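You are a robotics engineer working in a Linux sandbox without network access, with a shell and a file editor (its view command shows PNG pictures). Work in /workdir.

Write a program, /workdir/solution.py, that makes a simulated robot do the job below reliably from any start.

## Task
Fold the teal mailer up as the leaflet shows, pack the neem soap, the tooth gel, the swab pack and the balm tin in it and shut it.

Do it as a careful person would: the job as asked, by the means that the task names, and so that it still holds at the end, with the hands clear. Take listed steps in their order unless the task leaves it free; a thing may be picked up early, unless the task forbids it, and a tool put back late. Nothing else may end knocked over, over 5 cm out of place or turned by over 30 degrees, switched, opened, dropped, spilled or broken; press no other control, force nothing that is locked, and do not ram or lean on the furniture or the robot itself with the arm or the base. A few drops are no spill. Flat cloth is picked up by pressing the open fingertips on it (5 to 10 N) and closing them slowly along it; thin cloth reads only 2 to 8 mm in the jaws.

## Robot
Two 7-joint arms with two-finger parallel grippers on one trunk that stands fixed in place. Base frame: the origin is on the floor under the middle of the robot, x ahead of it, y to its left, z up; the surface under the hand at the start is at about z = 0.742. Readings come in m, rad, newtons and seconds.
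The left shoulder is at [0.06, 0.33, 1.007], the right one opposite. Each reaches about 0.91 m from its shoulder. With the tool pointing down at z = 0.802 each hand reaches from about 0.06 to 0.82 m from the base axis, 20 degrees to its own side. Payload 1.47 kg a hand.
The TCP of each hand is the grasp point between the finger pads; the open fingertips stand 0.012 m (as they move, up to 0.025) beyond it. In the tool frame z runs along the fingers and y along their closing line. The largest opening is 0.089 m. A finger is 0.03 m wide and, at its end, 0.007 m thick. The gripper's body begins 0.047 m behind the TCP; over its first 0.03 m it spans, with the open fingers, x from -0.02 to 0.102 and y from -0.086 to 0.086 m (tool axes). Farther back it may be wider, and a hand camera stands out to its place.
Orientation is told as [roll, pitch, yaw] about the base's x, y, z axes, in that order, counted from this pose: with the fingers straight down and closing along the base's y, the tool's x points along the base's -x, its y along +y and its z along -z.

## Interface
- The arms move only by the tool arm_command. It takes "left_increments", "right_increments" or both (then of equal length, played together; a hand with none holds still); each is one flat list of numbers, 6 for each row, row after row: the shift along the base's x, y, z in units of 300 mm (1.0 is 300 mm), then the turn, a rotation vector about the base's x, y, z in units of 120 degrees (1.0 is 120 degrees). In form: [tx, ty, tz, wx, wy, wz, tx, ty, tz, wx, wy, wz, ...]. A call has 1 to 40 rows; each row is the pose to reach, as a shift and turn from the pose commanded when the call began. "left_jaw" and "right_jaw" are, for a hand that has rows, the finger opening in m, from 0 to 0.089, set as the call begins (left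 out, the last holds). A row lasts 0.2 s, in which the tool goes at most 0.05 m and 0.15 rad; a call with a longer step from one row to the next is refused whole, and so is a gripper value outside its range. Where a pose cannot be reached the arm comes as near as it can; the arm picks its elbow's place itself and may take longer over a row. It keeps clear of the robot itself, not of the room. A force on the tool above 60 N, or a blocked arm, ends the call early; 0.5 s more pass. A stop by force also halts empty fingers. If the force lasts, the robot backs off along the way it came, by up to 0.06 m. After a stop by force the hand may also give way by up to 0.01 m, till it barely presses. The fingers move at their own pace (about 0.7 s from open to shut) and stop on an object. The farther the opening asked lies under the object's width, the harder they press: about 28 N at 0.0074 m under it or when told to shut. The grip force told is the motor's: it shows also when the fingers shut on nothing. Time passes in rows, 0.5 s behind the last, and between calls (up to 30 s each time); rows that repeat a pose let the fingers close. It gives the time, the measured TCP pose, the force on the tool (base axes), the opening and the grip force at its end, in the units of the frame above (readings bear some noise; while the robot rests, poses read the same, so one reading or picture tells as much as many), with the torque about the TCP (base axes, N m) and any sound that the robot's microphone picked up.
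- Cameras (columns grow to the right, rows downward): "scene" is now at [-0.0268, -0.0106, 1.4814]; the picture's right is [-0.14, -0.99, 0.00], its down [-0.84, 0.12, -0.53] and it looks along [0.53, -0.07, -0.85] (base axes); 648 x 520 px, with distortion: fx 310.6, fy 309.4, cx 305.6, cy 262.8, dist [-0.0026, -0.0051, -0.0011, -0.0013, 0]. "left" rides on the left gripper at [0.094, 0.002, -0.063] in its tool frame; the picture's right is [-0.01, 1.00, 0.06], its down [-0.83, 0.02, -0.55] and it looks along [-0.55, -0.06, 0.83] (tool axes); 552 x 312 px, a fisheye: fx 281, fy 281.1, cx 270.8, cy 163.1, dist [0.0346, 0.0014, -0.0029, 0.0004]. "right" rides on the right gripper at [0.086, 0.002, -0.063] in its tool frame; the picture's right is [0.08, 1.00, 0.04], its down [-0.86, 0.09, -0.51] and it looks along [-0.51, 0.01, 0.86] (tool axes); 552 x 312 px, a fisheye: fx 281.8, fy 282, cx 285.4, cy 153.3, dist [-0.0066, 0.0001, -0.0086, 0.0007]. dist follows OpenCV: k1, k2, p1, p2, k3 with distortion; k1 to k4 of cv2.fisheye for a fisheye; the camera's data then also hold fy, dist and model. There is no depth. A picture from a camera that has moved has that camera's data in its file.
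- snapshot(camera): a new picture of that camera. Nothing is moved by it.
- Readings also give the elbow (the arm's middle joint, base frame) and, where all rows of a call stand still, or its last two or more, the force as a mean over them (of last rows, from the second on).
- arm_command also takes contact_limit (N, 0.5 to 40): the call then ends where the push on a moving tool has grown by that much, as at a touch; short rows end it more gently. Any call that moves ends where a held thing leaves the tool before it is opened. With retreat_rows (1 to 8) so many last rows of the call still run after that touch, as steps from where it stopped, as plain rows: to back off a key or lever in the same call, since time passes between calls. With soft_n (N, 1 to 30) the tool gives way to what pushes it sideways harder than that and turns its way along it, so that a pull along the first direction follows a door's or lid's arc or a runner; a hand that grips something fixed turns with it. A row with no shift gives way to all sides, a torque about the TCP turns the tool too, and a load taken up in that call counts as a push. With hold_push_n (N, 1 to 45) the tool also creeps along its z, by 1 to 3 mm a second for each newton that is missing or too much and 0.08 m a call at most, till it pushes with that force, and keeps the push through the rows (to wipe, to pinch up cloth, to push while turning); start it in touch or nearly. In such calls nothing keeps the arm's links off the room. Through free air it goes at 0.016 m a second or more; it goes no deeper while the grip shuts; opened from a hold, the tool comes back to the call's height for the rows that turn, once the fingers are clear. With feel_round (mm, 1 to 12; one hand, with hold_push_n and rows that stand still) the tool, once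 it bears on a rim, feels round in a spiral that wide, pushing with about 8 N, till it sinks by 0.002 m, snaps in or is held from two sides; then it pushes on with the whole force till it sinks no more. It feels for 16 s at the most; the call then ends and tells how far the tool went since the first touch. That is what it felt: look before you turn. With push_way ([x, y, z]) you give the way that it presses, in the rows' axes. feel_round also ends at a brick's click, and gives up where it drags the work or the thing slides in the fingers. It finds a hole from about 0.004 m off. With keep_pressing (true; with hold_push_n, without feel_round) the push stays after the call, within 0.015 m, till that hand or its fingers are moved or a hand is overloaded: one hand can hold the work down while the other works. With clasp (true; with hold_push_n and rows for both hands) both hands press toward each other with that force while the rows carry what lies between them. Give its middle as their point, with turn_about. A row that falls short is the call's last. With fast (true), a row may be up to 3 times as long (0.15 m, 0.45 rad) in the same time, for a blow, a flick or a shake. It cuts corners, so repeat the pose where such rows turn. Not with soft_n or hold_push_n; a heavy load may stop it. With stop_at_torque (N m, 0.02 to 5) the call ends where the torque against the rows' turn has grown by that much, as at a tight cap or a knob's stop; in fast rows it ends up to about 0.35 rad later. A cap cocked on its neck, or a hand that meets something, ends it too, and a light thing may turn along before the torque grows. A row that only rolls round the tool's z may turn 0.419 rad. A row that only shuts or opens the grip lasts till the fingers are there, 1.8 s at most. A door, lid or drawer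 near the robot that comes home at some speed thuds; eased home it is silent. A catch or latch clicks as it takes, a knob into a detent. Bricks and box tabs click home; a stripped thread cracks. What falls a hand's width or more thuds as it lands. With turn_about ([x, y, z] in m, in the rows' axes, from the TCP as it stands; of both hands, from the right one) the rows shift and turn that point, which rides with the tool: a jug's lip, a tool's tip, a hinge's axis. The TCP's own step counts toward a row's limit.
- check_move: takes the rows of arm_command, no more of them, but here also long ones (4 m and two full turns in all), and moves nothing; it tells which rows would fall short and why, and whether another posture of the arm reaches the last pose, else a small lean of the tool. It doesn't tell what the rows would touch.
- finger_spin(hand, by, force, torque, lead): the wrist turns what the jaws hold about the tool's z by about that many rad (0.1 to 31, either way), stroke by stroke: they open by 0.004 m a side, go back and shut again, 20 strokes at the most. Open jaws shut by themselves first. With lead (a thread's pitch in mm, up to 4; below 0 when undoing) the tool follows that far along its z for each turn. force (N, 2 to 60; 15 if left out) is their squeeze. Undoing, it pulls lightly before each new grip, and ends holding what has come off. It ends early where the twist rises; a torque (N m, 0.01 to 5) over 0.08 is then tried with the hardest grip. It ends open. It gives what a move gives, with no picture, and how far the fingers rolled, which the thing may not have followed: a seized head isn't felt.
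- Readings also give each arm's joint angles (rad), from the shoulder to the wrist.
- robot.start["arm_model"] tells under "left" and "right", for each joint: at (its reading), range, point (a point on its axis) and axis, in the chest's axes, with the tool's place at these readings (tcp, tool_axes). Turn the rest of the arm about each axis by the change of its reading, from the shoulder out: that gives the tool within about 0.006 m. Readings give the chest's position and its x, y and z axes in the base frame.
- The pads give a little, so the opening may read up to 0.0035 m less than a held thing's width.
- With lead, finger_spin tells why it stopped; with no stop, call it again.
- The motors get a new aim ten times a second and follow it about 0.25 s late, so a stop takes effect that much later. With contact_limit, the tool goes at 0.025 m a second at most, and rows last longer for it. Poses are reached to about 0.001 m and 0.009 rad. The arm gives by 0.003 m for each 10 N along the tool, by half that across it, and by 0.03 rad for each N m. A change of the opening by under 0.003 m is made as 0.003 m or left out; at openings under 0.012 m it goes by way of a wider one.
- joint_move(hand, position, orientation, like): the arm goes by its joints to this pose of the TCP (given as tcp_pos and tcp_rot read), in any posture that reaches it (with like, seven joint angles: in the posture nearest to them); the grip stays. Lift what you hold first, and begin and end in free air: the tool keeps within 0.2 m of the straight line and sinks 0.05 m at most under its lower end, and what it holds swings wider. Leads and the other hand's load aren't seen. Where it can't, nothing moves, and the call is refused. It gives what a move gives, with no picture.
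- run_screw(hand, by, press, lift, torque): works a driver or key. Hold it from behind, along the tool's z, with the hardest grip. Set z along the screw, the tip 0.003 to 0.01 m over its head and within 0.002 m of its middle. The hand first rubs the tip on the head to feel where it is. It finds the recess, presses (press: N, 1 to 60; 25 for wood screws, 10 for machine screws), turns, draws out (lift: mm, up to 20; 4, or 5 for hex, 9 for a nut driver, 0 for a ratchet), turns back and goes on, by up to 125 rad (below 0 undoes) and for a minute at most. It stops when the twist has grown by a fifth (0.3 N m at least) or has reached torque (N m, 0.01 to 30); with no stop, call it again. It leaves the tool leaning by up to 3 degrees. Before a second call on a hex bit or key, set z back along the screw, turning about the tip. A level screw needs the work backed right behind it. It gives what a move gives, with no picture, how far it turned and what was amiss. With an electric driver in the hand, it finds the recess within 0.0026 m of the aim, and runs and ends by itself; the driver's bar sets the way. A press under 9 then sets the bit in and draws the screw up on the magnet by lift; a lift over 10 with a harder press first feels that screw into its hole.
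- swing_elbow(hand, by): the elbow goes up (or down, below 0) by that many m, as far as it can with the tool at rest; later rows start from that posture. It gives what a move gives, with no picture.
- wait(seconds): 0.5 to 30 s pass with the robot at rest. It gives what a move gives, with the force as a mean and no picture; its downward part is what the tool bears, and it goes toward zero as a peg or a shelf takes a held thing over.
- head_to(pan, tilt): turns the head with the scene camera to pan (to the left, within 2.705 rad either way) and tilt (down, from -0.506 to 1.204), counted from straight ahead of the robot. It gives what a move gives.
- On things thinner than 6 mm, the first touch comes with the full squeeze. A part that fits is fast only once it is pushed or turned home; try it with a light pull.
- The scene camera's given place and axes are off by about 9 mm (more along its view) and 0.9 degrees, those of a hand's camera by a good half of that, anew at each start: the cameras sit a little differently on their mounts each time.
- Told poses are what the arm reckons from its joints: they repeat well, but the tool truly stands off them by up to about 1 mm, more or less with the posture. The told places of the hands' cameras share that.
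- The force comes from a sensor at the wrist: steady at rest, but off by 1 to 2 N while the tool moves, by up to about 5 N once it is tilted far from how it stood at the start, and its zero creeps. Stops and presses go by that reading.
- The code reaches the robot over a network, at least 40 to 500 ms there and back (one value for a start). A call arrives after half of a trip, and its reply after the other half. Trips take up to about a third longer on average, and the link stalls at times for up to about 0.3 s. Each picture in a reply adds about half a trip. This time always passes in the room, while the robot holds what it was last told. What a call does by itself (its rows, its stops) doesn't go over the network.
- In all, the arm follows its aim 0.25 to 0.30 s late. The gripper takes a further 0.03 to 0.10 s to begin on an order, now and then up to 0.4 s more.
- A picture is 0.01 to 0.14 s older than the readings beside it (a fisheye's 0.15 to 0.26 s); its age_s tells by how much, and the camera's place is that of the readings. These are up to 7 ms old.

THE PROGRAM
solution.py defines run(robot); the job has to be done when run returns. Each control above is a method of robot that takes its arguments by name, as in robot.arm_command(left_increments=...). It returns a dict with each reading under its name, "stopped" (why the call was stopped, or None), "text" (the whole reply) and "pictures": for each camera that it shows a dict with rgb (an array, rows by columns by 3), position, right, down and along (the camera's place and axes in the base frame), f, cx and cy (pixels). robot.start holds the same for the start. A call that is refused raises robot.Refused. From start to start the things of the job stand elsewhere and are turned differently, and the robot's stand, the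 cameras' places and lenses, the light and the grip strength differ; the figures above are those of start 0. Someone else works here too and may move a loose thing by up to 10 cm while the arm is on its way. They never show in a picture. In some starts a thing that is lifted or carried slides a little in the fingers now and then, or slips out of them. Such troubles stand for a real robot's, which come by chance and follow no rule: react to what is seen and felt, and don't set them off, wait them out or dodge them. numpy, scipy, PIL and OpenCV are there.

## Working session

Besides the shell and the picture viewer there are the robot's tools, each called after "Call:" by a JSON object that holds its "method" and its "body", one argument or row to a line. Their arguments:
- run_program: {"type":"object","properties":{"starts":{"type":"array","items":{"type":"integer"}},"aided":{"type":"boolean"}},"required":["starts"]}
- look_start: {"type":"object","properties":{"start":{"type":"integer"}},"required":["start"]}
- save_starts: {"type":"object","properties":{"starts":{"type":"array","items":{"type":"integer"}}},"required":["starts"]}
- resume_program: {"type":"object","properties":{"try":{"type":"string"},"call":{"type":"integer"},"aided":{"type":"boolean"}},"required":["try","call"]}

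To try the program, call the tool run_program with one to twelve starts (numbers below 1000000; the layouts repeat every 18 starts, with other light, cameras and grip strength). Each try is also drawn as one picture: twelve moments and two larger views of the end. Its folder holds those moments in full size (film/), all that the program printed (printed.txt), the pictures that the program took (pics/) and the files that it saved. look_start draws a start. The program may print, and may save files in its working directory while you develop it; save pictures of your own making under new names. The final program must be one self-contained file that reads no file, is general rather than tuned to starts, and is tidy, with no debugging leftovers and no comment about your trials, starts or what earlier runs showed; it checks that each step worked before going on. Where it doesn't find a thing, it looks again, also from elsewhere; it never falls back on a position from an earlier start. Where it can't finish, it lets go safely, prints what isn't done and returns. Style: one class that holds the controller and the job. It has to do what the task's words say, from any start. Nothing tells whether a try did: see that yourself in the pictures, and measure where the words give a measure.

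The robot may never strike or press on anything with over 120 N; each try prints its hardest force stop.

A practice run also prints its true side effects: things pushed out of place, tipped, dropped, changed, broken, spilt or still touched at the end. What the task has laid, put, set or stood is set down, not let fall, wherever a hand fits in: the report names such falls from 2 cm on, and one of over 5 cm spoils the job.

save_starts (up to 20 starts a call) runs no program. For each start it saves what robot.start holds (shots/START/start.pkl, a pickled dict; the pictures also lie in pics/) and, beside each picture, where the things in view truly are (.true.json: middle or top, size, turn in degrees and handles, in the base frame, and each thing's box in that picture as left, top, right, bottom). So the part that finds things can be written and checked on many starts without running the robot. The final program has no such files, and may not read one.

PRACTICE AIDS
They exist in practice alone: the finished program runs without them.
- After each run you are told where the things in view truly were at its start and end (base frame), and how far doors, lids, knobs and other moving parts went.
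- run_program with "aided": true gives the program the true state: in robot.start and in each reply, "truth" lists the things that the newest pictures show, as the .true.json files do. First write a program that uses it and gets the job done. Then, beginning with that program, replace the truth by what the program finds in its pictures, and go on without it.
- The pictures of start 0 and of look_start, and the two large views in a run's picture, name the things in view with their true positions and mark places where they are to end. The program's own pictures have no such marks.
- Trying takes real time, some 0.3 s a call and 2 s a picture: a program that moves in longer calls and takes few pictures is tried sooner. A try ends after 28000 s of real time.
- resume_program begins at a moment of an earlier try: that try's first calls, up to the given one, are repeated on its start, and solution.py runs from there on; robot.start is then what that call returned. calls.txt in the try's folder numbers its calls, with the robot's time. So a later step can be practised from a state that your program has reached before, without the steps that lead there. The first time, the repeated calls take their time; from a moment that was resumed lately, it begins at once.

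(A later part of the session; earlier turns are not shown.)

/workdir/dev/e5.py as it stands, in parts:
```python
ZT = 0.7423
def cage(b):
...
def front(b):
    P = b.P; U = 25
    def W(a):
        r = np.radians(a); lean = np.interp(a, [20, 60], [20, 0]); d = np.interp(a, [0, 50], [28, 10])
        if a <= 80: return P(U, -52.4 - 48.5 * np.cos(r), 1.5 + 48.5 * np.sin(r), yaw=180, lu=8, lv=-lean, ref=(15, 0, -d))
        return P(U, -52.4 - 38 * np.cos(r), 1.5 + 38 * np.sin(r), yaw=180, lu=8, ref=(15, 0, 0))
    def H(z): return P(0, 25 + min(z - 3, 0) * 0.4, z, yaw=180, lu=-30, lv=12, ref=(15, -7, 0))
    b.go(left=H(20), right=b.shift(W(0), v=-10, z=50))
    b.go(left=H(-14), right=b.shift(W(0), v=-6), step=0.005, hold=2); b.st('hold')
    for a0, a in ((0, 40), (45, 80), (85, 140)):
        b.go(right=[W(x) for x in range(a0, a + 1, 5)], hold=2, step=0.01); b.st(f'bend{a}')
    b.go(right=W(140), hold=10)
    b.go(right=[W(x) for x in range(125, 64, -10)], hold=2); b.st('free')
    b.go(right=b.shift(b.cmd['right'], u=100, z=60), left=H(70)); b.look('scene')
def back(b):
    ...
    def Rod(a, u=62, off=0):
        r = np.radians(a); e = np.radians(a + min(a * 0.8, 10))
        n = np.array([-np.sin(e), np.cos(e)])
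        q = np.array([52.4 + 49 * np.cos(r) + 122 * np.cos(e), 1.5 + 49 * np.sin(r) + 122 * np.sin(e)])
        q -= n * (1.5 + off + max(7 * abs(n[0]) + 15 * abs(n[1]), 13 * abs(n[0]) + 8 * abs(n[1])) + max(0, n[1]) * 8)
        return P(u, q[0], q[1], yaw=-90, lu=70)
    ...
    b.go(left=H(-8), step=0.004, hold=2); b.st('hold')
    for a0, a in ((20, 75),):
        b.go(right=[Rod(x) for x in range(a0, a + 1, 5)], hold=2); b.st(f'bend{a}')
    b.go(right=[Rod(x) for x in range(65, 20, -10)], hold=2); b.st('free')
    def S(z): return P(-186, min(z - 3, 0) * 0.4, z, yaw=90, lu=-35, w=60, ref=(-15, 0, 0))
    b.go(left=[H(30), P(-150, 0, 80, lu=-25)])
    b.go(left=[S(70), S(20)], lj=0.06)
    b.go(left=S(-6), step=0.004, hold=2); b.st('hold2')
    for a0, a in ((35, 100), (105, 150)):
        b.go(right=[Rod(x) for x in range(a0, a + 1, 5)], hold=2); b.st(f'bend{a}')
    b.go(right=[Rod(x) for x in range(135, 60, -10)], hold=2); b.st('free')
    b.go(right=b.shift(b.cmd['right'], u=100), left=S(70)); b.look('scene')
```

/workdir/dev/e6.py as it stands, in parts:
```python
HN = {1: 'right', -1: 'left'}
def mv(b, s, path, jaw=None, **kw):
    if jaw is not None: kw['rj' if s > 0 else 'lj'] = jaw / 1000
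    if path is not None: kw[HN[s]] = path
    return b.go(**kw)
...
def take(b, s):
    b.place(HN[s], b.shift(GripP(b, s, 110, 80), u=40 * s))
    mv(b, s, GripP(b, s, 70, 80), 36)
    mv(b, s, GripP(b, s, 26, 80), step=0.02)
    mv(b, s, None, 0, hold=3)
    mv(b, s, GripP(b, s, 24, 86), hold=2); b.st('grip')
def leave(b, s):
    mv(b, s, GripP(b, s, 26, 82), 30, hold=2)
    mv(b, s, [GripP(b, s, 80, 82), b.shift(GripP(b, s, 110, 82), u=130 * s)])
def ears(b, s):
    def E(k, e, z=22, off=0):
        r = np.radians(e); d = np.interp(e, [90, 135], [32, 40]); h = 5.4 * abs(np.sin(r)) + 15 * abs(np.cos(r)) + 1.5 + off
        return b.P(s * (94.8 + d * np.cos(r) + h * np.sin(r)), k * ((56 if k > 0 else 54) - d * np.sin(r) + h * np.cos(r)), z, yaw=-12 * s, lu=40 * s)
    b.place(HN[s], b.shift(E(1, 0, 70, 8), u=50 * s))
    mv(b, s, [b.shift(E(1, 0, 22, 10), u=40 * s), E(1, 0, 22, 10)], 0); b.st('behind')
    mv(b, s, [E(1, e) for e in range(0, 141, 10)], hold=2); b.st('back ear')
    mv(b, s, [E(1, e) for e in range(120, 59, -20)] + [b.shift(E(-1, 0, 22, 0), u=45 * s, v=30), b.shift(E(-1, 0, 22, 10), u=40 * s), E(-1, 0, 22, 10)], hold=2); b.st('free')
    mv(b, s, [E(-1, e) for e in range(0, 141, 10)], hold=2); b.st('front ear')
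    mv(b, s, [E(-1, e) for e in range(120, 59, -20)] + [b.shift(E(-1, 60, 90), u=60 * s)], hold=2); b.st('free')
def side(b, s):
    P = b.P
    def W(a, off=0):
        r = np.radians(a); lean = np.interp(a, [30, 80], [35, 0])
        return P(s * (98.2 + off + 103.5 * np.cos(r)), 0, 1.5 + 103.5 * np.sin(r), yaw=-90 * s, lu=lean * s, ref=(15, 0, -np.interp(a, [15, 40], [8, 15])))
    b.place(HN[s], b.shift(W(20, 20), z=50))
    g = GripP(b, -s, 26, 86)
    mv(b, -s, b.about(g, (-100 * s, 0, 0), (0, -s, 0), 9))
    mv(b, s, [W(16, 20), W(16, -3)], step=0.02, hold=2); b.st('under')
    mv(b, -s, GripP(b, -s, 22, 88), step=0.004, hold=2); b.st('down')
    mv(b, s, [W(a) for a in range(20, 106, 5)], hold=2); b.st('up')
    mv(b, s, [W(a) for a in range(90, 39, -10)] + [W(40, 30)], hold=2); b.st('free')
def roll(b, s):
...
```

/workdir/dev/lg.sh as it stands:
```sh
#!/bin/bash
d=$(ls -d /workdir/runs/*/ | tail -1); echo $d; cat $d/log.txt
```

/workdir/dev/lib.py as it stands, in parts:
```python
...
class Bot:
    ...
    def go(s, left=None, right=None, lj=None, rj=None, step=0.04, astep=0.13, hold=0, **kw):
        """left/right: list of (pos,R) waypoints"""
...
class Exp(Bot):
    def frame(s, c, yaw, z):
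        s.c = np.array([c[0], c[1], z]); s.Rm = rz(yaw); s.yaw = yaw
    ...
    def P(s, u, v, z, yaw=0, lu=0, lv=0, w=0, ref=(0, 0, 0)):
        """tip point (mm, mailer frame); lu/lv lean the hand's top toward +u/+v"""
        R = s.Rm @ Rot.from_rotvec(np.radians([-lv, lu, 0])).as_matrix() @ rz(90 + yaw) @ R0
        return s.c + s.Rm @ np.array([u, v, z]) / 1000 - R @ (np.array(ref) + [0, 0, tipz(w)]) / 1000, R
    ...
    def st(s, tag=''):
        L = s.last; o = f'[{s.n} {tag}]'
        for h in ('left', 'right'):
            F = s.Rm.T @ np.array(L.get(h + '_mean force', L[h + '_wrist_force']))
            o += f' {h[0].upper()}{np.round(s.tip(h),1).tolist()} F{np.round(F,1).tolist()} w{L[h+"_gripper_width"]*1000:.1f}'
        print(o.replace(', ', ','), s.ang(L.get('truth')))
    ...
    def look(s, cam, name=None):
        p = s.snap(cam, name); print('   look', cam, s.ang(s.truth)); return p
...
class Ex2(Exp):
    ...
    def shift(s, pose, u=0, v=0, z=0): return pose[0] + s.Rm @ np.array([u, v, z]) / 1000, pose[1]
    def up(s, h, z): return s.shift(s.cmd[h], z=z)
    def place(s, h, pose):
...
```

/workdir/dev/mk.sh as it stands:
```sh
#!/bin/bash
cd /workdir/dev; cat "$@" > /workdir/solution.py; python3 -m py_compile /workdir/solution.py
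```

```bash
cd /workdir; dev/lg.sh | cut -c1-220 | tail -n +10
```

```text
[32 free] L[36.3,-1.7,6.7] F[-4.0,-0.8,17.8] w0.0 R[62.3,210.3,72.3] F[0.0,-0.6,1.1] w0.0 M[1, -1, 2] y0 t0 BW=32 FW=78 LID=1 Low=1 Rfe=-1 Row=1 TUCK=1
[35 hold2] L[-174.1,-1.3,11.2] F[-0.8,-2.1,24.8] w61.9 R[61.9,210.3,72.2] F[-0.0,-0.9,1.3] w0.0 M[1, -1, 2] y0 t0 LID=1 Lbe=1 Lfe=-1 Lwg=1 TUCK=1
[36 bend100] L[-174.1,-1.3,11.2] F[-0.7,-2.2,24.9] w61.9 R[62.5,17.2,170.2] F[0.3,0.2,0.9] w0.0 M[0, -2, 8] y0 t3 LID=8 Lbe=1 Lfe=-1 Liw=1 Low=2 Lwg=1 Lwt=1 TUCK=1
[37 bend150] L[-174.0,-1.3,11.2] F[-0.6,-2.3,25.0] w61.9 R[62.2,-99.5,84.9] F[0.1,-0.0,2.4] w0.0 M[1, -2, 2] y0 t0 LID=25 Lbe=-5 Lfe=-1 Lwg=1 Rfe=-1 TUCK=2
[38 free] L[-174.0,-1.4,11.3] F[-0.6,-2.4,25.1] w62.5 R[62.2,122.3,158.5] F[0.0,-0.2,1.1] w0.0 M[1, -2, 2] y0 t0 LID=9 Lbe=-1 Lfe=-1 Lwg=1 Rbe=-1 TUCK=2
STOPPED stopped in row 3 (left hand): the held thing left the tool; the comman
   look scene M[1, -2, 2] y0 t0 FW=78 LID=9 Lbe=-1 Lfe=-1 Lwg=1 Rbe=-1 TUCK=2
[46 grip] L[-29.1,-53.5,25.4] F[1.0,-0.6,3.1] w2.9 R[162.0,122.5,159.3] F[-0.1,-0.8,1.1] w0.0 M[1, 0, 2] y0 t0 BW=70 FW=86 LID=9 Lbe=-1 Lfe=-1 Lwg=1 Rfe=-1
   look scene M[1, 0, 2] y0 t0 BW=70 FW=86 LID=9 Lbe=-1 Lfe=-1 Lwg=1 Rfe=-1
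[49 behind] L[-29.7,-53.5,25.5] F[1.2,-0.4,4.4] w2.9 R[126.7,82.3,21.8] F[0.4,-0.5,0.8] w0.0 M[0, 0, 2] y0 t0 BW=70 FW=86 Lbe=-1 Lfe=-1
[50 back ear] L[-30.0,-53.5,25.5] F[0.2,-0.3,3.9] w2.9 R[74.2,18.1,22.3] F[0.6,-0.8,0.6] w0.0 M[0, 0, 2] y0 t0 BW=68 FW=86 LID=9 Lfe=-1 Rbe=134 Rfe=-1
[51 free] L[-30.0,-53.5,25.5] F[-0.3,-0.2,4.1] w2.9 R[127.1,-80.7,21.7] F[-0.4,-0.1,0.5] w0.0 M[0, 0, 2] y0 t0 BW=68 FW=86 Lbe=-1 Lfe=-1 Rbe=69 Rfe=-1
[52 front ear] L[-30.3,-53.4,25.3] F[-0.8,-0.0,4.1] w2.9 R[74.7,-15.7,22.1] F[0.4,0.2,0.5] w0.0 M[0, 0, 2] y0 t0 BW=67 FW=86 Lfe=-1 Rbe=69 Rfe=140
[53 free] L[-30.3,-53.4,25.3] F[-1.0,0.1,4.0] w2.9 R[182.9,-33.2,90.0] F[0.1,-0.7,0.7] w0.0 M[0, 0, 2] y0 t0 BW=67 FW=86 Lbe=-1 Lfe=-1 Rbe=69 Rfe=73
   NEAR left [ 0.39 -0.42 -0.15  2.85  0.93  0.64 -2.12]
[60 grip] L[-159.3,-67.1,109.0] F[-0.3,0.0,-0.1] w30.1 R[29.3,-53.2,25.6] F[-0.7,-1.2,4.6] w2.9 M[-1, 1, 2] y0 t0 BW=67 FW=86 Lfe=-1 Rbe=69 Rfe=73
   look scene M[-1, 1, 2] y0 t0 BW=67 FW=86 Lfe=-1 Rbe=69 Rfe=73
[63 behind] L[-126.8,82.9,22.2] F[-0.7,0.2,-0.1] w0.0 R[29.5,-53.3,25.6] F[-1.1,-1.5,4.9] w2.9 M[-1, 1, 2] y0 t0 BW=67 FW=86 Lbe=2 Lwg=1 Rbe=69 Rfe=73
[64 back ear] L[-74.3,17.8,22.1] F[-0.8,-0.3,0.1] w0.0 R[29.7,-53.4,25.5] F[-0.2,-1.4,5.3] w2.9 M[-1, 1, 2] y0 t0 BW=70 FW=86 Lbe=132 Lfe=-1 Lwg=1 Rfe=73
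[65 free] L[-127.0,-80.3,22.1] F[-0.3,0.1,-0.0] w0.0 R[29.7,-53.5,25.5] F[0.5,-0.9,5.4] w2.9 M[-1, 1, 2] y0 t0 BW=69 FW=86 Lfe=-1 Rbe=69 Rfe=73
[66 front ear] L[-75.0,-15.8,22.3] F[-0.5,0.8,0.0] w0.0 R[29.7,-53.2,25.5] F[0.6,-0.6,5.4] w2.9 M[0, 1, 2] y0 t0 FW=86 Lbe=69 Lfe=140 Lwg=1 Rbe=69 Rfe=73
[67 free] L[-182.9,-33.0,89.8] F[-0.3,-0.3,0.2] w0.0 R[29.7,-53.2,25.5] F[0.8,-0.5,5.3] w2.9 M[0, 1, 2] y0 t0 BW=68 FW=86 Lfe=73 Rbe=69 Rfe=73
   look scene M[0, 1, 2] y0 t0 BW=68 FW=86 Lfe=73 Rbe=69 Rfe=73
[71 under] L[-202.3,0.1,14.8] F[-0.3,0.0,-0.1] w0.0 R[34.4,-54.4,37.3] F[-0.0,-0.9,0.9] w2.9 M[1, 0, 18] y0 t8 BW=68 FW=86 Lfe=73 Rbe=69 Rfe=73 Row=6 Rwt=1
[72 down] L[-202.6,0.0,14.8] F[-1.3,-0.1,-0.0] w0.0 R[30.8,-52.7,25.3] F[3.7,-3.0,8.3] w3.2 M[1, 0, 2] y0 t0 BW=68 FW=88 Lbe=69 Lfe=73 Liw=5 Low=11 Lwt=6 Rbe=69 Rfe=73 Row=1
[73 up] L[-86.6,-0.1,86.5] F[-0.2,0.1,0.0] w0.0 R[30.3,-52.3,25.3] F[2.7,-1.6,7.0] w3.2 M[1, 1, 2] y0 t0 FW=88 LID=9 Lbe=69 Lfe=73 Low=4 Lwg=1 Lwt=18 Rbe=69 Rfe=73 Row=1
[74 free] L[-214.0,0.1,47.4] F[-0.5,-0.1,-0.0] w0.0 R[30.3,-52.2,25.2] F[2.6,-1.6,6.9] w3.2 M[1, 1, 2] y0 t0 BW=68 FW=88 Lfe=73 Liw=-1 Low=4 Lwt=18 Rbe=69 Rfe=73 Row=1 Rwt=1
[76 A0] L[-122.9,0.4,92.4] F[-0.1,0.1,0.1] w36.0 R[30.2,-52.0,25.1] F[2.2,-1.5,6.7] w3.2 M[1, 1, 2] y0 t0 FW=88 Lbe=69 Lfe=73 Liw=-1 Low=4 Lwg=1 Lwt=18 Rbe=69 Rfe=73 Row=1
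[77 A30] L[-103.6,-0.5,84.2] F[-0.2,0.0,0.1] w36.0 R[30.2,-52.0,25.1] F[1.8,-1.9,7.1] w3.2 M[1, 1, 2] y0 t0 FW=88 Lbe=69 Lfe=73 Liw=-1 Low=4 Lwg=1 Lwt=18 Rbe=69 Rfe=73 Row=1
[78 A60] L[-91.7,-0.0,68.8] F[-0.2,0.1,0.1] w36.0 R[30.2,-51.9,25.1] F[1.8,-1.8,7.0] w3.2 M[1, 1, 2] y0 t0 FW=88 Lbe=69 Lfe=73 Liw=-1 Low=4 Lwg=1 Lwt=18 Rbe=69 Rfe=73 Row=1
[79 A90] L[-90.4,-0.3,51.9] F[-0.1,0.2,-0.1] w36.0 R[30.2,-51.9,25.0] F[1.8,-1.8,7.0] w3.2 M[1, 1, 2] y0 t0 FW=88 Lbe=69 Lfe=73 Liw=-1 Low=4 Lwg=1 Lwt=18 Rbe=69 Rfe=73 Row=1
   look left M[1, 1, 2] y0 t0 FW=88 Lbe=69 Lfe=73 Liw=-1 Low=4 Lwg=1 Lwt=18 Rbe=69 Rfe=73 Row=1
[81 z45] L[-90.3,-0.1,45.0] F[0.0,0.1,0.2] w36.0 R[30.1,-51.9,25.0] F[1.8,-1.7,6.8] w3.2 M[1, 1, 2] y0 t0 FW=88 Lbe=69 Lfe=73 Liw=-1 Low=4 Lwg=1 Lwt=18 Rbe=69 Rfe=73 Row=1
[82 z35] L[-90.2,-0.1,34.8] F[-0.0,0.2,0.5] w36.0 R[30.1,-51.9,25.0] F[1.7,-1.7,6.8] w3.2 M[1, 1, 2] y0 t0 FW=88 Lbe=69 Lfe=74 Liw=-1 Low=4 Lwg=1 Lwt=18 Rbe=69 Rfe=73 Row=1
[83 z20] L[-90.0,0.1,19.8] F[-0.3,0.2,0.1] w36.0 R[30.2,-51.9,25.0] F[1.7,-1.7,6.7] w3.2 M[0, 1, 2] y0 t0 BW=70 FW=88 Lbe=64 Lfe=74 Liw=-1 Low=4 Lwg=1 Lwt=18 Rfe=73 Row=1
   look left M[0, 1, 2] y0 t0 BW=70 FW=88 Lbe=64 Lfe=74 Liw=-1 Low=4 Lwg=1 Lwt=18 Rfe=73 Row=1
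[85 w24] L[-89.2,-0.1,20.4] F[-0.2,0.2,0.0] w23.9 R[30.2,-51.9,25.0] F[1.7,-1.6,6.7] w3.2 M[0, 1, 2] y0 t0 BW=70 FW=88 Lbe=64 Lfe=83 Liw=-1 Low=4 Lwg=1 Lwt=18 Rfe=73 Row=1
[86 w16] L[-92.6,0.2,20.1] F[-0.2,0.1,0.1] w16.0 R[30.2,-51.9,24.9] F[1.6,-1.6,6.6] w3.2 M[0, 1, 2] y0 t0 FW=88 Lbe=64 Lfe=84 Liw=-1 Low=4 Lwg=1 Lwt=18 Rbe=69 Rfe=73 Row=1
[87 w10] L[-94.6,0.4,20.4] F[-0.1,0.1,-0.0] w10.1 R[30.1,-51.9,24.9] F[1.9,-1.8,7.0] w3.2 M[0, 1, 2] y0 t0 FW=88 Lbe=64 Lfe=85 Liw=-1 Low=4 Lwg=1 Lwt=18 Rbe=69 Rfe=73 Row=1
[88 w4] L[-94.5,0.2,19.5] F[-0.0,0.1,-0.1] w4.0 R[30.1,-51.9,24.9] F[1.9,-1.8,7.1] w3.2 M[0, 1, 2] y0 t0 FW=88 Lbe=64 Lfe=88 Liw=-1 Low=4 Lwg=1 Lwt=18 Rbe=69 Rfe=73 Row=1
   look left M[0, 1, 2] y0 t0 FW=88 Lbe=64 Lfe=88 Liw=-1 Low=4 Lwg=1 Lwt=18 Rbe=69 Rfe=73 Row=1
[90 open] L[-94.5,0.2,19.5] F[0.1,0.0,-0.2] w30.1 R[30.0,-51.9,24.8] F[1.8,-1.8,6.9] w3.2 M[0, 1, 2] y0 t0 FW=88 Lbe=64 Lfe=73 Liw=-1 Low=4 Lwg=1 Lwt=18 Rbe=69 Rfe=73 Row=1
[91 up] L[-95.3,0.6,79.9] F[-0.3,-0.2,0.3] w30.1 R[30.0,-51.8,24.8] F[1.8,-1.7,6.9] w3.2 M[0, 1, 2] y0 t0 FW=88 Lbe=64 Lfe=73 Liw=-1 Low=4 Lwg=1 Lwt=18 Rbe=69 Rfe=73 Row=1
   look left M[0, 1, 2] y0 t0 FW=88 Lbe=64 Lfe=73 Liw=-1 Low=4 Lwg=1 Lwt=18 Rbe=69 Rfe=73 Row=1
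```

```bash
cd /workdir/dev && cat > r.py <<'E'
def run(robot):
    b = Ex2(robot); P = b.P; U = 25
    b.frame([0.393, 0.035], -91, ZT); b.n = 17
    def W(a, d=42):
        r = np.radians(a)
        return P(U, -52.4 - d * np.cos(r) - 1.5 * np.sin(r), 1.5 + d * np.sin(r) - 1.5 * np.cos(r), yaw=180, lu=8, ref=(15, 7, 0))
    b.go(right=W(65))
    for a, t in ((134, 20), (146, 0), (146, 5), (146, 20), (156, 0), (156, 5), (166, 3)):
        b.go(right=[W(x) for x in range(75, 126, 10)] + [W(a)], step=0.01, hold=2); b.st(f'bend{a}')
        if t: b.last = robot.wait(seconds=t); b.st(f'wait{t}')
        b.go(right=[W(x) for x in range(125, 64, -10)], hold=2); b.st('free')
    b.last = robot.wait(seconds=30); b.st('wait')
E
./mk.sh lib.py kin.py arm.py e5.py e6.py r.py
```

```text
(no output)
```

Call:
{"method": "resume_program", "body": {
  "try": "019_start0",
  "call": 17,
  "aided": true
}}

```text
start 0: the program ran to its end; ended at 174 s after 21 calls; force stops 0; side effects: parcel is still touched; picture: runs/022_start0/film.png
truly, at the start (base frame, m): teal mailer middle [0.463, 0.013, 0.744], turned -100.0 degrees; neem soap middle [0.455, -0.401, 0.753], turned 117.0 degrees; teal mailer inside top [0.467, 0.012, 0.745], turned -100.0 degrees; tooth gel middle [0.404, 0.303, 0.753], turned -53.0 degrees; swab pack middle [0.54, -0.229, 0.751], turned -70.0 degrees; balm tin middle [0.566, 0.267, 0.752], turned 33.0 degrees; teal mailer right wall top middle [0.438, -0.136, 0.744], turned to 0.0 degrees (shut 90.0, open 0.0); teal mailer right inner wall middle [0.434, -0.163, 0.744], turned to 0.0 degrees (shut 90.0, open 0.0); teal mailer right outer wall middle [0.443, -0.109, 0.744], turned to 0.0 degrees (shut 90.0, open 0.0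); teal mailer right back ear middle [0.518, -0.116, 0.744], turned to 0.0 degrees (shut 90.0, open 0.0); teal mailer right front ear middle [0.369, -0.091, 0.744], turned to -0.0 degrees (shut 90.0, open 0.0); teal mailer left front ear middle [0.408, 0.141, 0.744], turned to -0.0 degrees (shut 90.0, open 0.0); teal mailer left inner wall middle [0.493, 0.188, 0.744], turned to 0.0 degrees (shut 90.0, open 0.0); teal mailer left wall top middle [0.488, 0.161, 0.744], turned to 0.0 degrees (shut 90.0, open 0.0); teal mailer left outer wall middle [0.483, 0.134, 0.744], turned to 0.0 degrees (shut 90.0, open 0.0); teal mailer right lid wing middle [0.597, -0.116, 0.744], turned to 0.0 degrees (shut 90.0, open 0.0)
truly, at the end (base frame, m): teal mailer middle [0.394, 0.035, 0.744], turned -91.0 degrees; neem soap middle [0.455, -0.401, 0.753], turned 117.0 degrees; teal mailer inside top [0.398, 0.035, 0.745], turned -91.0 degrees; tooth gel middle [0.404, 0.303, 0.753], turned -53.0 degrees; swab pack middle [0.54, -0.229, 0.751], turned -70.0 degrees; balm tin middle [0.566, 0.267, 0.752], turned 33.0 degrees; teal mailer front wall middle [0.343, 0.035, 0.768], turned to 93.6 degrees (shut 90.0, open 0.0); teal mailer back wall middle [0.472, 0.034, 0.744], turned to 0.3 degrees (shut 90.0, open 0.0); teal mailer right front ear middle [0.329, -0.077, 0.768], turned to -37.4 degrees (shut 90.0, open 0.0); teal mailer left outer wall middle [0.396, 0.158, 0.744], turned to 0.0 degrees (shut 90.0, open 0.0); teal mailer left back ear middle [0.471, 0.152, 0.744], turned to 0.3 degrees (shut 90.0, open 0.0); teal mailer left front ear middle [0.331, 0.148, 0.768], turned to -37.4 degrees (shut 90.0, open 0.0); teal mailer right outer wall middle [0.393, -0.088, 0.744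], turned to 0.0 degrees (shut 90.0, open 0.0); teal mailer lid middle [0.547, 0.033, 0.744], turned to -0.1 degrees (shut 90.0, open 0.0); teal mailer left wall top middle [0.396, 0.186, 0.744], turned to 0.0 degrees (shut 90.0, open 0.0); teal mailer right back ear middle [0.469, -0.083, 0.744], turned to 0.0 degrees (shut 90.0, open 0.0)
truly, parts that move: teal mailer right wall top turns from 90 (shut) to 0 (open) degrees: 0 at the start, 0 to 0 on the way, -0 at the end; teal mailer right inner wall turns from 90 (shut) to 0 (open) degrees: 0 at the start, 0 to 0 on the way, 0 at the end; teal mailer right outer wall turns from 90 (shut) to 0 (open) degrees: 0 at the start, 0 to 1 on the way, 0 at the end; teal mailer right back ear turns from 90 (shut) to 0 (open) degrees: 0 at the start, 0 to 0 on the way, 0 at the end; teal mailer right front ear turns from 90 (shut) to 0 (open) degrees: -0 at the start, -70.7 to 1.3 on the way, -37.4 at the end; teal mailer left front ear turns from 90 (shut) to 0 (open) degrees: -0 at the start, -70.7 to -0 on the way, -37.4 at the end; teal mailer left inner wall turns from 90 (shut) to 0 (open) degrees: 0 at the start, 0 to 0 on the way, 0 at the end; teal mailer left wall top turns from 90 (shut) to 0 (open) degrees: 0 at the start, 0 to 0 on the way, 0 at the end
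```

```bash
cd /workdir; dev/lg.sh | sed -e 's/L\[.*R\[/R[/' | cut -c1-220
```

```text
/workdir/runs/022_start0/
[19 bend134] R[17.6,-39.6,33.9] F[0.1,-2.4,1.7] w0.0 M[0, 0, 2] y0 t0 FW=132 Lfe=-1 Rfe=-1
[19 wait20] R[17.6,-39.8,34.2] F[0.4,-1.8,1.8] w0.0 M[0, 1, 2] y0 t0 FW=131 Lfe=-1 Rfe=-1
[20 free] R[18.0,-86.5,40.0] F[0.2,-0.1,0.1] w0.0 M[0, 1, 2] y0 t0 FW=79 Lfe=-1 Rfe=-1
[21 bend146] R[17.7,-35.7,29.0] F[1.4,-7.2,7.2] w0.0 M[0, 1, 2] y0 t0 FW=140 Lfe=-10 Rfe=-10
[22 free] R[17.5,-86.7,39.9] F[0.0,-0.0,0.2] w0.0 M[0, 1, 2] y0 t0 FW=80
[23 bend146] R[17.5,-35.2,29.2] F[1.8,-6.4,7.6] w0.0 M[0, 1, 2] y0 t0 FW=140 Lfe=-10 Rfe=-10
[23 wait5] R[17.5,-34.7,28.7] F[1.3,-5.0,6.1] w0.0 M[0, 1, 2] y0 t0 FW=141 Lfe=-13 Rfe=-13
[24 free] R[17.8,-87.4,39.7] F[0.0,0.1,-0.0] w0.0 M[0, 1, 2] y0 t0 FW=84
[25 bend146] R[17.3,-35.1,29.2] F[2.4,-6.5,7.6] w0.0 M[0, 1, 2] y0 t0 FW=140 Lfe=-11 Rfe=-11
[25 wait20] R[17.3,-34.6,28.9] F[1.2,-4.9,6.0] w0.0 M[0, 1, 2] y0 t0 FW=141 Lfe=-13 Rfe=-13
[26 free] R[17.7,-86.7,39.5] F[0.2,-0.0,-0.0] w0.0 M[0, 1, 2] y0 t0 FW=84
[27 bend156] R[17.4,-33.1,25.1] F[3.9,-11.7,15.2] w0.0 M[0, 1, 2] y0 t0 FW=146 Lfe=-24 Rfe=-24
[28 free] R[18.2,-86.8,39.8] F[0.1,-0.2,0.0] w0.0 M[0, 1, 2] y0 t0 FW=85 Lfe=-9 Rfe=-9
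[29 bend156] R[17.5,-32.5,24.6] F[3.6,-9.4,12.6] w0.0 M[0, 1, 2] y0 t0 FW=147 Lfe=-28 Rfe=-28
[29 wait5] R[17.3,-31.7,23.4] F[2.4,-7.2,9.2] w0.0 M[0, 1, 2] y0 t0 FW=149 Lfe=-39 Rfe=-39
[30 free] R[17.9,-87.1,39.7] F[0.3,-0.1,-0.0] w0.0 M[0, 1, 2] y0 t0 FW=89 Lfe=-17 Rfe=-17
[31 bend166] R[14.8,-30.1,19.3] F[3.3,-12.6,18.4] w0.0 M[0, 1, 2] y0 t0 FW=155 Lfe=-57 Rfe=-57
[31 wait3] R[14.9,-29.1,17.1] F[-1.6,-6.4,8.6] w0.0 M[0, 1, 2] y0 t0 FW=158 Lfe=-71 Rfe=-71
[32 free] R[17.7,-86.3,39.7] F[0.1,0.0,0.0] w0.0 M[0, 1, 2] y0 t0 FW=94 Lfe=-37 Rfe=-37
[32 wait] R[17.7,-86.2,39.7] F[0.2,-0.0,0.0] w0.0 M[0, 1, 2] y0 t0 FW=94 Lfe=-37 Rfe=-37
```

```bash
cd /workdir/dev
python3 - <<'E'
s=open('/workdir/dev/e5.py').read()
s=s.replace("return P(U, -52.4 - 38 * np.cos(r), 1.5 + 38 * np.sin(r), yaw=180, lu=8, ref=(15, 0, 0))","return P(U, -52.4 - 40 * np.cos(r) - 1.5 * np.sin(r), 1.5 + 40 * np.sin(r) - 1.5 * np.cos(r), yaw=180, lu=8, ref=(15, 7, 0))")
s=s.replace("((0, 40), (45, 80), (85, 140))","((0, 150),)").replace("b.go(right=W(140), hold=10)","b.go(right=W(151), hold=22); b.st('dwell')")
a=s.index("    for a0, a in ((35, 100), (105, 150)):")
s=s[:a]+"""    def F(a, d, lu=10, off=0):
        r = np.radians(a)
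        return P(0, 52.4 + d * np.cos(r) + (1.5 + off) * np.sin(r), 1.5 + d * np.sin(r) - (1.5 + off) * np.cos(r), yaw=-90, lu=lu, ref=(-15, -7, 0))
    b.go(right=[Rod(x) for x in range(35, 131, 5)], hold=2); b.st('bend130')
    b.go(right=[F(134, 140, 60), F(134, 110, 30), F(134, 70), F(134, 40)], step=0.02, hold=2); b.st('slid')
    b.go(right=F(151, 40), step=0.005, hold=22); b.st('dwell')
    b.go(right=[F(134, 40), F(130, 110, 30), F(130, 150, 60)] + [Rod(x) for x in range(120, 60, -10)], hold=2); b.st('free')
    b.go(right=b.shift(b.cmd['right'], u=100), left=S(70)); b.look('scene')
"""
open('/workdir/dev/e5.py','w').write(s)
s=open('/workdir/dev/e6.py').read()
s=s.replace("range(0, 141, 10)], hold=2)","range(0, 151, 10)], hold=18)").replace("(56 if k > 0 else 54)","54").replace(", 80)",", 86)").replace(", 82)",", 86)")
s=s.replace("""    mv(b, s, [W(a) for a in range(20, 106, 5)], hold=2); b.st('up')
""","""    for a in (35, 55, 75, 95, 105):
        mv(b, s, [W(x) for x in range(a - (15 if a < 100 else 5), a + 1, 5)], hold=2); b.st(f'up{a}')
""")
open('/workdir/dev/e6.py','w').write(s)
E
cat > r.py <<'E'
def run(robot):
    b = Ex2(robot)
    cage(b); front(b); b.frame([0.393, 0.035], -91, ZT); back(b)
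    take(b, -1); b.look('scene'); ears(b, 1); leave(b, -1); take(b, 1); b.look('scene'); ears(b, -1); b.look('scene'); side(b, -1); roll(b, -1)
E
./mk.sh lib.py kin.py arm.py e5.py e6.py r.py
```

```text
(no output)
```

Call:
{"method": "run_program", "body": {
  "starts": [0],
  "aided": true
}}

```text
start 0: the program ran to its end; ended at 255 s after 95 calls; force stops 0; side effects: parcel front is still touched; picture: runs/023_start0/film.png
truly, at the start (base frame, m): teal mailer middle [0.463, 0.013, 0.744], turned -100.0 degrees; neem soap middle [0.455, -0.401, 0.753], turned 117.0 degrees; teal mailer inside top [0.467, 0.012, 0.745], turned -100.0 degrees; tooth gel middle [0.404, 0.303, 0.753], turned -53.0 degrees; swab pack middle [0.54, -0.229, 0.751], turned -70.0 degrees; balm tin middle [0.566, 0.267, 0.752], turned 33.0 degrees; teal mailer right wall top middle [0.438, -0.136, 0.744], turned to 0.0 degrees (shut 90.0, open 0.0); teal mailer right inner wall middle [0.434, -0.163, 0.744], turned to 0.0 degrees (shut 90.0, open 0.0); teal mailer right outer wall middle [0.443, -0.109, 0.744], turned to 0.0 degrees (shut 90.0, open 0.0); teal mailer right back ear middle [0.518, -0.116, 0.744], turned to 0.0 degrees (shut 90.0, open 0.0); teal mailer right front ear middle [0.369, -0.091, 0.744], turned to -0.0 degrees (shut 90.0, open 0.0); teal mailer left front ear middle [0.408, 0.141, 0.744], turned to -0.0 degrees (shut 90.0, open 0.0); teal mailer left inner wall middle [0.493, 0.188, 0.744], turned to 0.0 degrees (shut 90.0, open 0.0); teal mailer left wall top middle [0.488, 0.161, 0.744], turned to 0.0 degrees (shut 90.0, open 0.0); teal mailer left outer wall middle [0.483, 0.134, 0.744], turned to 0.0 degrees (shut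 90.0, open 0.0); teal mailer right lid wing middle [0.597, -0.116, 0.744], turned to 0.0 degrees (shut 90.0, open 0.0)
truly, at the end (base frame, m): teal mailer middle [0.43, -0.002, 0.744], turned -90.0 degrees; neem soap middle [0.455, -0.401, 0.753], turned 117.0 degrees; teal mailer inside top [0.434, -0.002, 0.745], turned -90.0 degrees; tooth gel middle [0.404, 0.303, 0.753], turned -53.0 degrees; swab pack middle [0.54, -0.229, 0.751], turned -70.0 degrees; balm tin middle [0.566, 0.267, 0.752], turned 33.0 degrees; teal mailer front wall middle [0.377, -0.002, 0.768], turned to 87.6 degrees (shut 90.0, open 0.0); teal mailer left inner wall middle [0.43, 0.105, 0.799], turned to 63.7 degrees (shut 90.0, open 0.0); teal mailer right front ear middle [0.4, -0.098, 0.768], turned to 86.8 degrees (shut 90.0, open 0.0); teal mailer left lid wing middle [0.496, 0.103, 0.844], turned to 0.7 degrees (shut 90.0, open 0.0); teal mailer left wall top middle [0.43, 0.127, 0.786], turned to 40.1 degrees (shut 90.0, open 0.0); teal mailer left back ear middle [0.463, 0.098, 0.77], turned to 79.9 degrees (shut 90.0, open 0.0); teal mailer left front ear middle [0.399, 0.095, 0.768], turned to 84.5 degrees (shut 90.0, open 0.0); teal mailer left outer wall middle [0.43, 0.112, 0.763], turned to 51.4 degrees (shut 90.0, open 0.0); teal mailer right back ear middle [0.465, -0.1, 0.77], turned to 80.1 degrees (shut 90.0, open 0.0); teal mailer right outer wall middle [0.431, -0.125, 0.744], turned to 1.0 degrees (shut 90.0, open 0.0)
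truly, parts that move: teal mailer right wall top turns from 90 (shut) to 0 (open) degrees: 0 at the start, 0 to 1.1 on the way, 1.1 at the end; teal mailer right inner wall turns from 90 (shut) to 0 (open) degrees: 0 at the start, 0 to 0 on the way, -0 at the end; teal mailer right outer wall turns from 90 (shut) to 0 (open) degrees: 0 at the start, 0 to 6.4 on the way, 1 at the end; teal mailer right back ear turns from 90 (shut) to 0 (open) degrees: 0 at the start, -5.7 to 141.2 on the way, 80.1 at the end; teal mailer right front ear turns from 90 (shut) to 0 (open) degrees: -0 at the start, -25.9 to 152 on the way, 86.8 at the end; teal mailer left front ear turns from 90 (shut) to 0 (open) degrees: -0 at the start, -25.9 to 146.1 on the way, 84.5 at the end; teal mailer left inner wall turns from 90 (shut) to 0 (open) degrees: 0 at the start, 0 to 111.2 on the way, 63.7 at the end; teal mailer left wall top turns from 90 (shut) to 0 (open) degrees: 0 at the start, -0.2 to 75.9 on the way, 40.1 at the end
```

```bash
cd /workdir; dev/lg.sh | sed -e 's/ [LR]\(fe\|be\|wg\|ow\|wt\|iw\)=-\?1\b//g' | awk '/under\]/{c++} c<2{sub(/L\[.*M\[/,"M[")} {print}' | cut -c1-200 | tail -n +6
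```

```text
[13 bend150] M[5, -3, 2] y-1 t0 FW=143 Lfe=-18 Rfe=-18
[14 dwell] M[5, -2, 2] y-1 t0 FW=146 Lfe=-26 Rfe=-26
[15 free] M[5, -2, 2] y-1 t0 FW=85 Lfe=-10 Rfe=-10
   look scene M[5, -2, 2] y-1 t0 FW=85 Lfe=-10 Rfe=-10
[21 grip] M[0, 0, 2] y0 t0 FW=80 Lfe=-10 Rfe=-10
[22 tipped] M[-9, -1, 53] y0 t20 FW=78 Lfe=-10 Low=8 Rfe=-10
[23 under] M[-9, -1, 53] y0 t20 FW=78 Lfe=-10 Rfe=-10
[24 rest] M[1, -3, 15] y0 t14 FW=86 Lfe=-10 Rfe=-10 Rwg=2
[25 released] M[1, -3, 16] y0 t14 FW=84 Lfe=-10 Rfe=-10 Rwg=2
[27 above] M[0, -4, 15] y0 t14 FW=84 Rfe=-10 Rwg=2
[28 hold] M[0, -2, 2] y0 t0 BW=12 FW=84 LID=9 Rfe=-10 TUCK=1
[29 bend75] M[0, -2, 2] y0 t0 BW=73 FW=84 LID=11 Rfe=-10 TUCK=2
[30 free] M[0, -2, 2] y0 t0 BW=32 FW=84 LID=1 Rfe=-10 TUCK=2
[33 hold2] M[0, -2, 2] y0 t0 LID=1 Lfe=-10 TUCK=2
[34 bend130] M[0, -2, 2] y0 t0 LID=8 Lfe=-10 Rfe=-10 TUCK=2
[35 slid] M[-3, 9, 2] y3 t0 BW=136 FW=84 LID=2 Lbe=-2 Lfe=-10 TUCK=-1
[36 dwell] M[-3, 9, 2] y3 t0 BW=144 FW=84 LID=2 Lbe=-18 Lfe=-10 TUCK=-1
[37 free] M[-3, 9, 2] y3 t0 LID=1 Lbe=-6 Lfe=-10 Rbe=-6 TUCK=-1
STOPPED stopped in row 3 (left hand): the held thing left the tool; the comman
   look scene M[-3, 9, 2] y3 t0 LID=1 Lbe=-6 Lfe=-10 Rbe=-6 TUCK=-1
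[45 grip] M[4, 0, 2] y0 t0 BW=80 FW=86 LID=1 Lbe=-6 Lfe=-11
   look scene M[4, 0, 2] y0 t0 BW=80 FW=86 LID=1 Lbe=-6 Lfe=-11
[48 behind] M[4, 0, 2] y0 t0 BW=80 FW=86 Lfe=-11 Rbe=-6
[49 back ear] M[0, 2, 2] y1 t0 BW=84 FW=86 Lfe=-11 Rbe=141 Rfe=-10 Rwg=119
[50 free] M[3, 0, 2] y0 t0 BW=81 FW=86 Lfe=-11 Rbe=80 Rfe=-10
[51 front ear] M[3, 0, 2] y0 t0 BW=81 FW=86 Lfe=-11 Rbe=80 Rfe=152 Rwg=67
[52 free] M[3, 0, 2] y0 t0 BW=81 FW=86 Lfe=-11 Rfe=87 Rwg=67
[59 grip] M[3, 0, 2] y0 t0 BW=81 FW=86 LID=1 Lfe=-11 Rbe=80 Rfe=87 Rwg=67
   look scene M[3, 0, 2] y0 t0 BW=81 FW=86 LID=1 Lfe=-11 Rbe=80 Rfe=87 Rwg=67
[62 behind] M[3, 0, 2] y0 t0 BW=81 FW=86 Lbe=-6 Rbe=80 Rfe=87
[63 back ear] M[3, 0, 2] y0 t0 BW=78 FW=86 Lbe=139 Lfe=-11 Rfe=87
[64 free] M[3, 1, 2] y0 t0 BW=78 FW=86 Lbe=79 Lfe=-10 Rbe=80 Rfe=87
[65 front ear] M[3, 0, 2] y0 t0 FW=86 Lbe=79 Lfe=146 Rbe=80 Rfe=87
[66 free] M[3, 0, 2] y0 t0 BW=78 FW=86 Lfe=83 Rbe=80 Rfe=87
   look scene M[3, 0, 2] y0 t0 BW=78 FW=86 Lfe=83 Rbe=80 Rfe=87
[70 under] L[-202.6,-0.3,14.9] F[-0.1,0.1,-0.2] w0.0 R[35.0,-53.4,37.1] F[0.2,-0.9,0.7] w2.9 M[6, 0, 17] y0 t8 BW=78 FW=86 Lfe=83 Rbe=80 Rfe=87 Row=6
[71 down] L[-203.0,-0.3,14.9] F[-1.3,0.1,-0.1] w0.0 R[30.9,-52.2,25.1] F[4.6,-3.0,8.1] w2.9 M[5, 1, 2] y0 t0 BW=78 FW=88 Lbe=79 Lfe=83 Liw=4 Low=10 Lwt=5 Rbe=80 Rfe=87
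[72 up35] L[-189.0,-0.1,41.4] F[-1.2,0.0,-0.6] w0.0 R[30.7,-52.1,25.1] F[4.1,-2.5,7.9] w2.9 M[5, 1, 2] y0 t0 BW=78 FW=88 Lbe=79 Lfe=83 Liw=8 Low=24 Lwt=9 Rbe=80 Rfe=87
[73 up55] L[-167.7,0.1,67.3] F[-1.1,-0.1,-0.4] w0.0 R[30.6,-52.1,25.0] F[4.0,-2.5,7.8] w2.9 M[5, 1, 2] y0 t0 FW=88 Lbe=79 Lfe=83 Liw=8 Low=44 Lwt=9 Rbe=80 Rfe=87
[74 up75] L[-139.3,0.3,86.0] F[-1.1,0.0,-0.0] w0.0 R[30.6,-52.0,25.0] F[4.1,-2.2,7.8] w2.9 M[5, 1, 2] y0 t0 FW=88 Lbe=82 Lfe=86 Liw=8 Low=65 Lwt=8 Rbe=80 Rfe=87
[75 up95] L[-104.4,0.3,89.3] F[-0.6,0.0,0.5] w0.0 R[30.6,-52.1,25.0] F[4.2,-1.9,7.8] w2.9 M[5, 1, 2] y0 t0 FW=88 Lbe=89 Lfe=89 Liw=6 Low=88 Lwt=7 Rbe=80 Rfe=87
[76 up105] L[-86.9,-0.0,86.8] F[-2.0,0.2,0.9] w0.0 R[30.6,-52.1,25.0] F[4.3,-1.8,7.7] w2.9 M[5, 1, 2] y0 t0 FW=88 Lbe=90 Lfe=90 Liw=13 Low=91 Lwt=21 Rbe=80 Rfe=87
[77 free] L[-213.5,0.1,47.5] F[-0.3,0.0,0.0] w0.0 R[30.4,-52.4,25.0] F[3.8,-1.7,7.4] w2.9 M[4, 1, 2] y0 t0 BW=78 FW=88 Low=46 Lwt=7 Rbe=80 Rfe=87 Rwg=67
[79 A0] L[-122.5,-0.1,92.7] F[-0.8,-0.1,-0.1] w36.0 R[30.3,-52.4,24.9] F[3.2,-1.5,7.1] w2.9 M[4, 1, 2] y0 t0 FW=88 Lbe=88 Lfe=89 Liw=3 Low=86 Lwt=10 Rbe=80 Rfe=87
[80 A30] L[-103.3,0.4,84.6] F[-1.2,0.1,1.5] w35.6 R[30.2,-52.4,24.9] F[3.2,-1.5,7.1] w2.9 M[4, 1, 2] y0 t0 FW=88 Lbe=90 Lfe=90 Liw=11 Low=90 Lwt=20 Rbe=80 Rfe=87
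[81 A60] L[-91.2,0.4,71.4] F[-0.9,1.0,3.2] w36.0 R[30.2,-52.4,24.9] F[3.1,-1.4,7.0] w2.9 M[4, 1, 2] y0 t0 FW=88 Lbe=92 Lfe=90 Liw=15 Low=90 Lwt=42 Rbe=80 Rfe=87
[82 A90] L[-88.2,0.5,54.3] F[1.0,0.5,4.2] w36.0 R[30.2,-52.4,24.8] F[3.0,-1.3,6.8] w2.9 M[4, 1, 2] y0 t0 FW=88 Lbe=90 Lfe=89 Liw=24 Low=88 Lwt=70 Rbe=80 Rfe=87
   look left M[4, 1, 2] y0 t0 FW=88 Lbe=90 Lfe=89 Liw=24 Low=87 Lwt=71 Rbe=80 Rfe=87
[84 z45] L[-88.3,0.5,47.5] F[-0.0,0.9,4.6] w36.0 R[30.2,-52.4,24.8] F[2.6,-1.3,7.0] w2.9 M[4, 1, 2] y0 t0 FW=88 Lbe=91 Lfe=89 Liw=36 Low=87 Lwt=76 Rbe=80 Rfe=87
[85 z35] L[-87.7,0.0,36.9] F[1.5,0.9,3.6] w36.4 R[30.2,-52.4,24.8] F[2.3,-1.2,7.1] w2.9 M[4, 1, 2] y0 t0 FW=88 Lbe=89 Lfe=89 Liw=61 Low=87 Lwt=73 Rbe=80 Rfe=87
[86 z20] L[-89.1,-0.2,20.2] F[2.0,0.4,2.1] w36.4 R[30.1,-52.4,24.8] F[2.3,-1.2,7.0] w2.9 M[4, 1, 2] y0 t0 FW=88 Lbe=89 Lfe=89 Liw=85 Low=88 Lwt=70 Rbe=80 Rfe=87
   look left M[4, 1, 2] y0 t0 FW=88 Lbe=89 Lfe=89 Liw=85 Low=88 Lwt=70 Rbe=80 Rfe=87
[88 w24] L[-88.4,0.3,20.0] F[1.9,-0.7,0.7] w24.8 R[28.7,-52.4,24.7] F[0.1,-0.5,6.3] w2.9 M[3, 1, 2] y0 t0 FW=88 Lbe=89 Lfe=89 Liw=91 Low=88 Lwt=70 Rbe=80 Rfe=87
[89 w16] L[-90.9,0.0,19.8] F[3.4,0.1,-0.2] w16.4 R[28.2,-52.6,24.7] F[-0.9,-0.6,6.1] w3.2 M[2, 0, 2] y0 t0 FW=88 Lbe=89 Lfe=89 Liw=102 Low=89 Lwt=69 Rbe=80 Rfe=87
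[90 w10] L[-93.2,-0.0,19.6] F[4.1,-0.4,0.2] w9.5 R[27.8,-52.6,24.6] F[-2.0,-0.3,5.8] w3.2 M[1, 0, 2] y0 t0 FW=88 Lbe=90 Lfe=90 Liw=111 Low=90 Lwt=69 Rbe=80 Rfe=87
[91 w4] L[-93.3,-0.0,19.6] F[4.5,-0.2,0.2] w9.5 R[27.7,-52.6,24.6] F[-2.1,-0.3,5.7] w3.2 M[1, 0, 2] y0 t0 FW=88 Lbe=90 Lfe=90 Liw=111 Low=90 Lwt=69 Rbe=80 Rfe=87
   look left M[1, 0, 2] y0 t0 FW=88 Lbe=90 Lfe=90 Liw=111 Low=90 Lwt=69 Rbe=80 Rfe=87
[93 open] L[-93.0,-0.1,19.9] F[0.8,0.5,0.6] w29.5 R[27.7,-52.6,24.6] F[-2.1,-0.3,5.7] w3.2 M[1, 0, 2] y0 t0 FW=88 Lbe=89 Lfe=89 Liw=98 Low=88 Lwt=64 Rbe=80 Rfe=87
[94 up] L[-95.1,-0.3,79.6] F[-0.1,-0.2,0.4] w29.5 R[27.8,-52.7,24.7] F[-1.8,-0.4,5.7] w2.9 M[2, 0, 2] y0 t0 FW=88 Lbe=80 Lfe=84 Liw=64 Low=51 Lwt=40 Rbe=80 Rfe=87
   look left M[2, 0, 2] y0 t0 FW=88 Lbe=80 Lfe=84 Liw=64 Low=51 Lwt=40 Rbe=80 Rfe=87
```

```bash
cd /workdir/dev && cat > r.py <<'E'
def run(robot):
    b = Ex2(robot); P = b.P; s = -1
    b.frame([0.430, -0.001], -90, ZT); b.n = 92
    mv(b, -1, None, 13, hold=3)
    leave(b, 1)
    b.place('right', P(200, 110, 175, yaw=-90, lu=70))
    mv(b, 1, [P(62, 120, 175, yaw=-90, lu=70), P(62, 50, 175, yaw=-90, lu=70)], 0, step=0.02, hold=2); b.st('pushed')
    mv(b, -1, P(-94.75, 0, 20, w=10), 4, hold=4); b.st('pinch')
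    for z in (19, 18, 17, 15, 12, 9):
        mv(b, -1, P(-94.75, 0, z, w=10), hold=2); b.st(f'z{z}')
    b.look('left')
    mv(b, s, None, 30, hold=4); b.st('open')
    mv(b, s, b.up(HN[s], 60), hold=2); b.st('up'); b.look(HN[s])
    mv(b, 1, P(62, 120, 175, yaw=-90, lu=70), hold=2); b.st('free'); b.look('scene')
E
./mk.sh lib.py kin.py arm.py e5.py e6.py r.py; cat > lg.sh <<'E'
#!/bin/bash
d=$(ls -d /workdir/runs/*/ | tail -1); echo $d; sed -e 's/ [A-Za-z]*=-\?1\b//g' $d/log.txt | cut -c1-220
E
```

```text
(no output)
```

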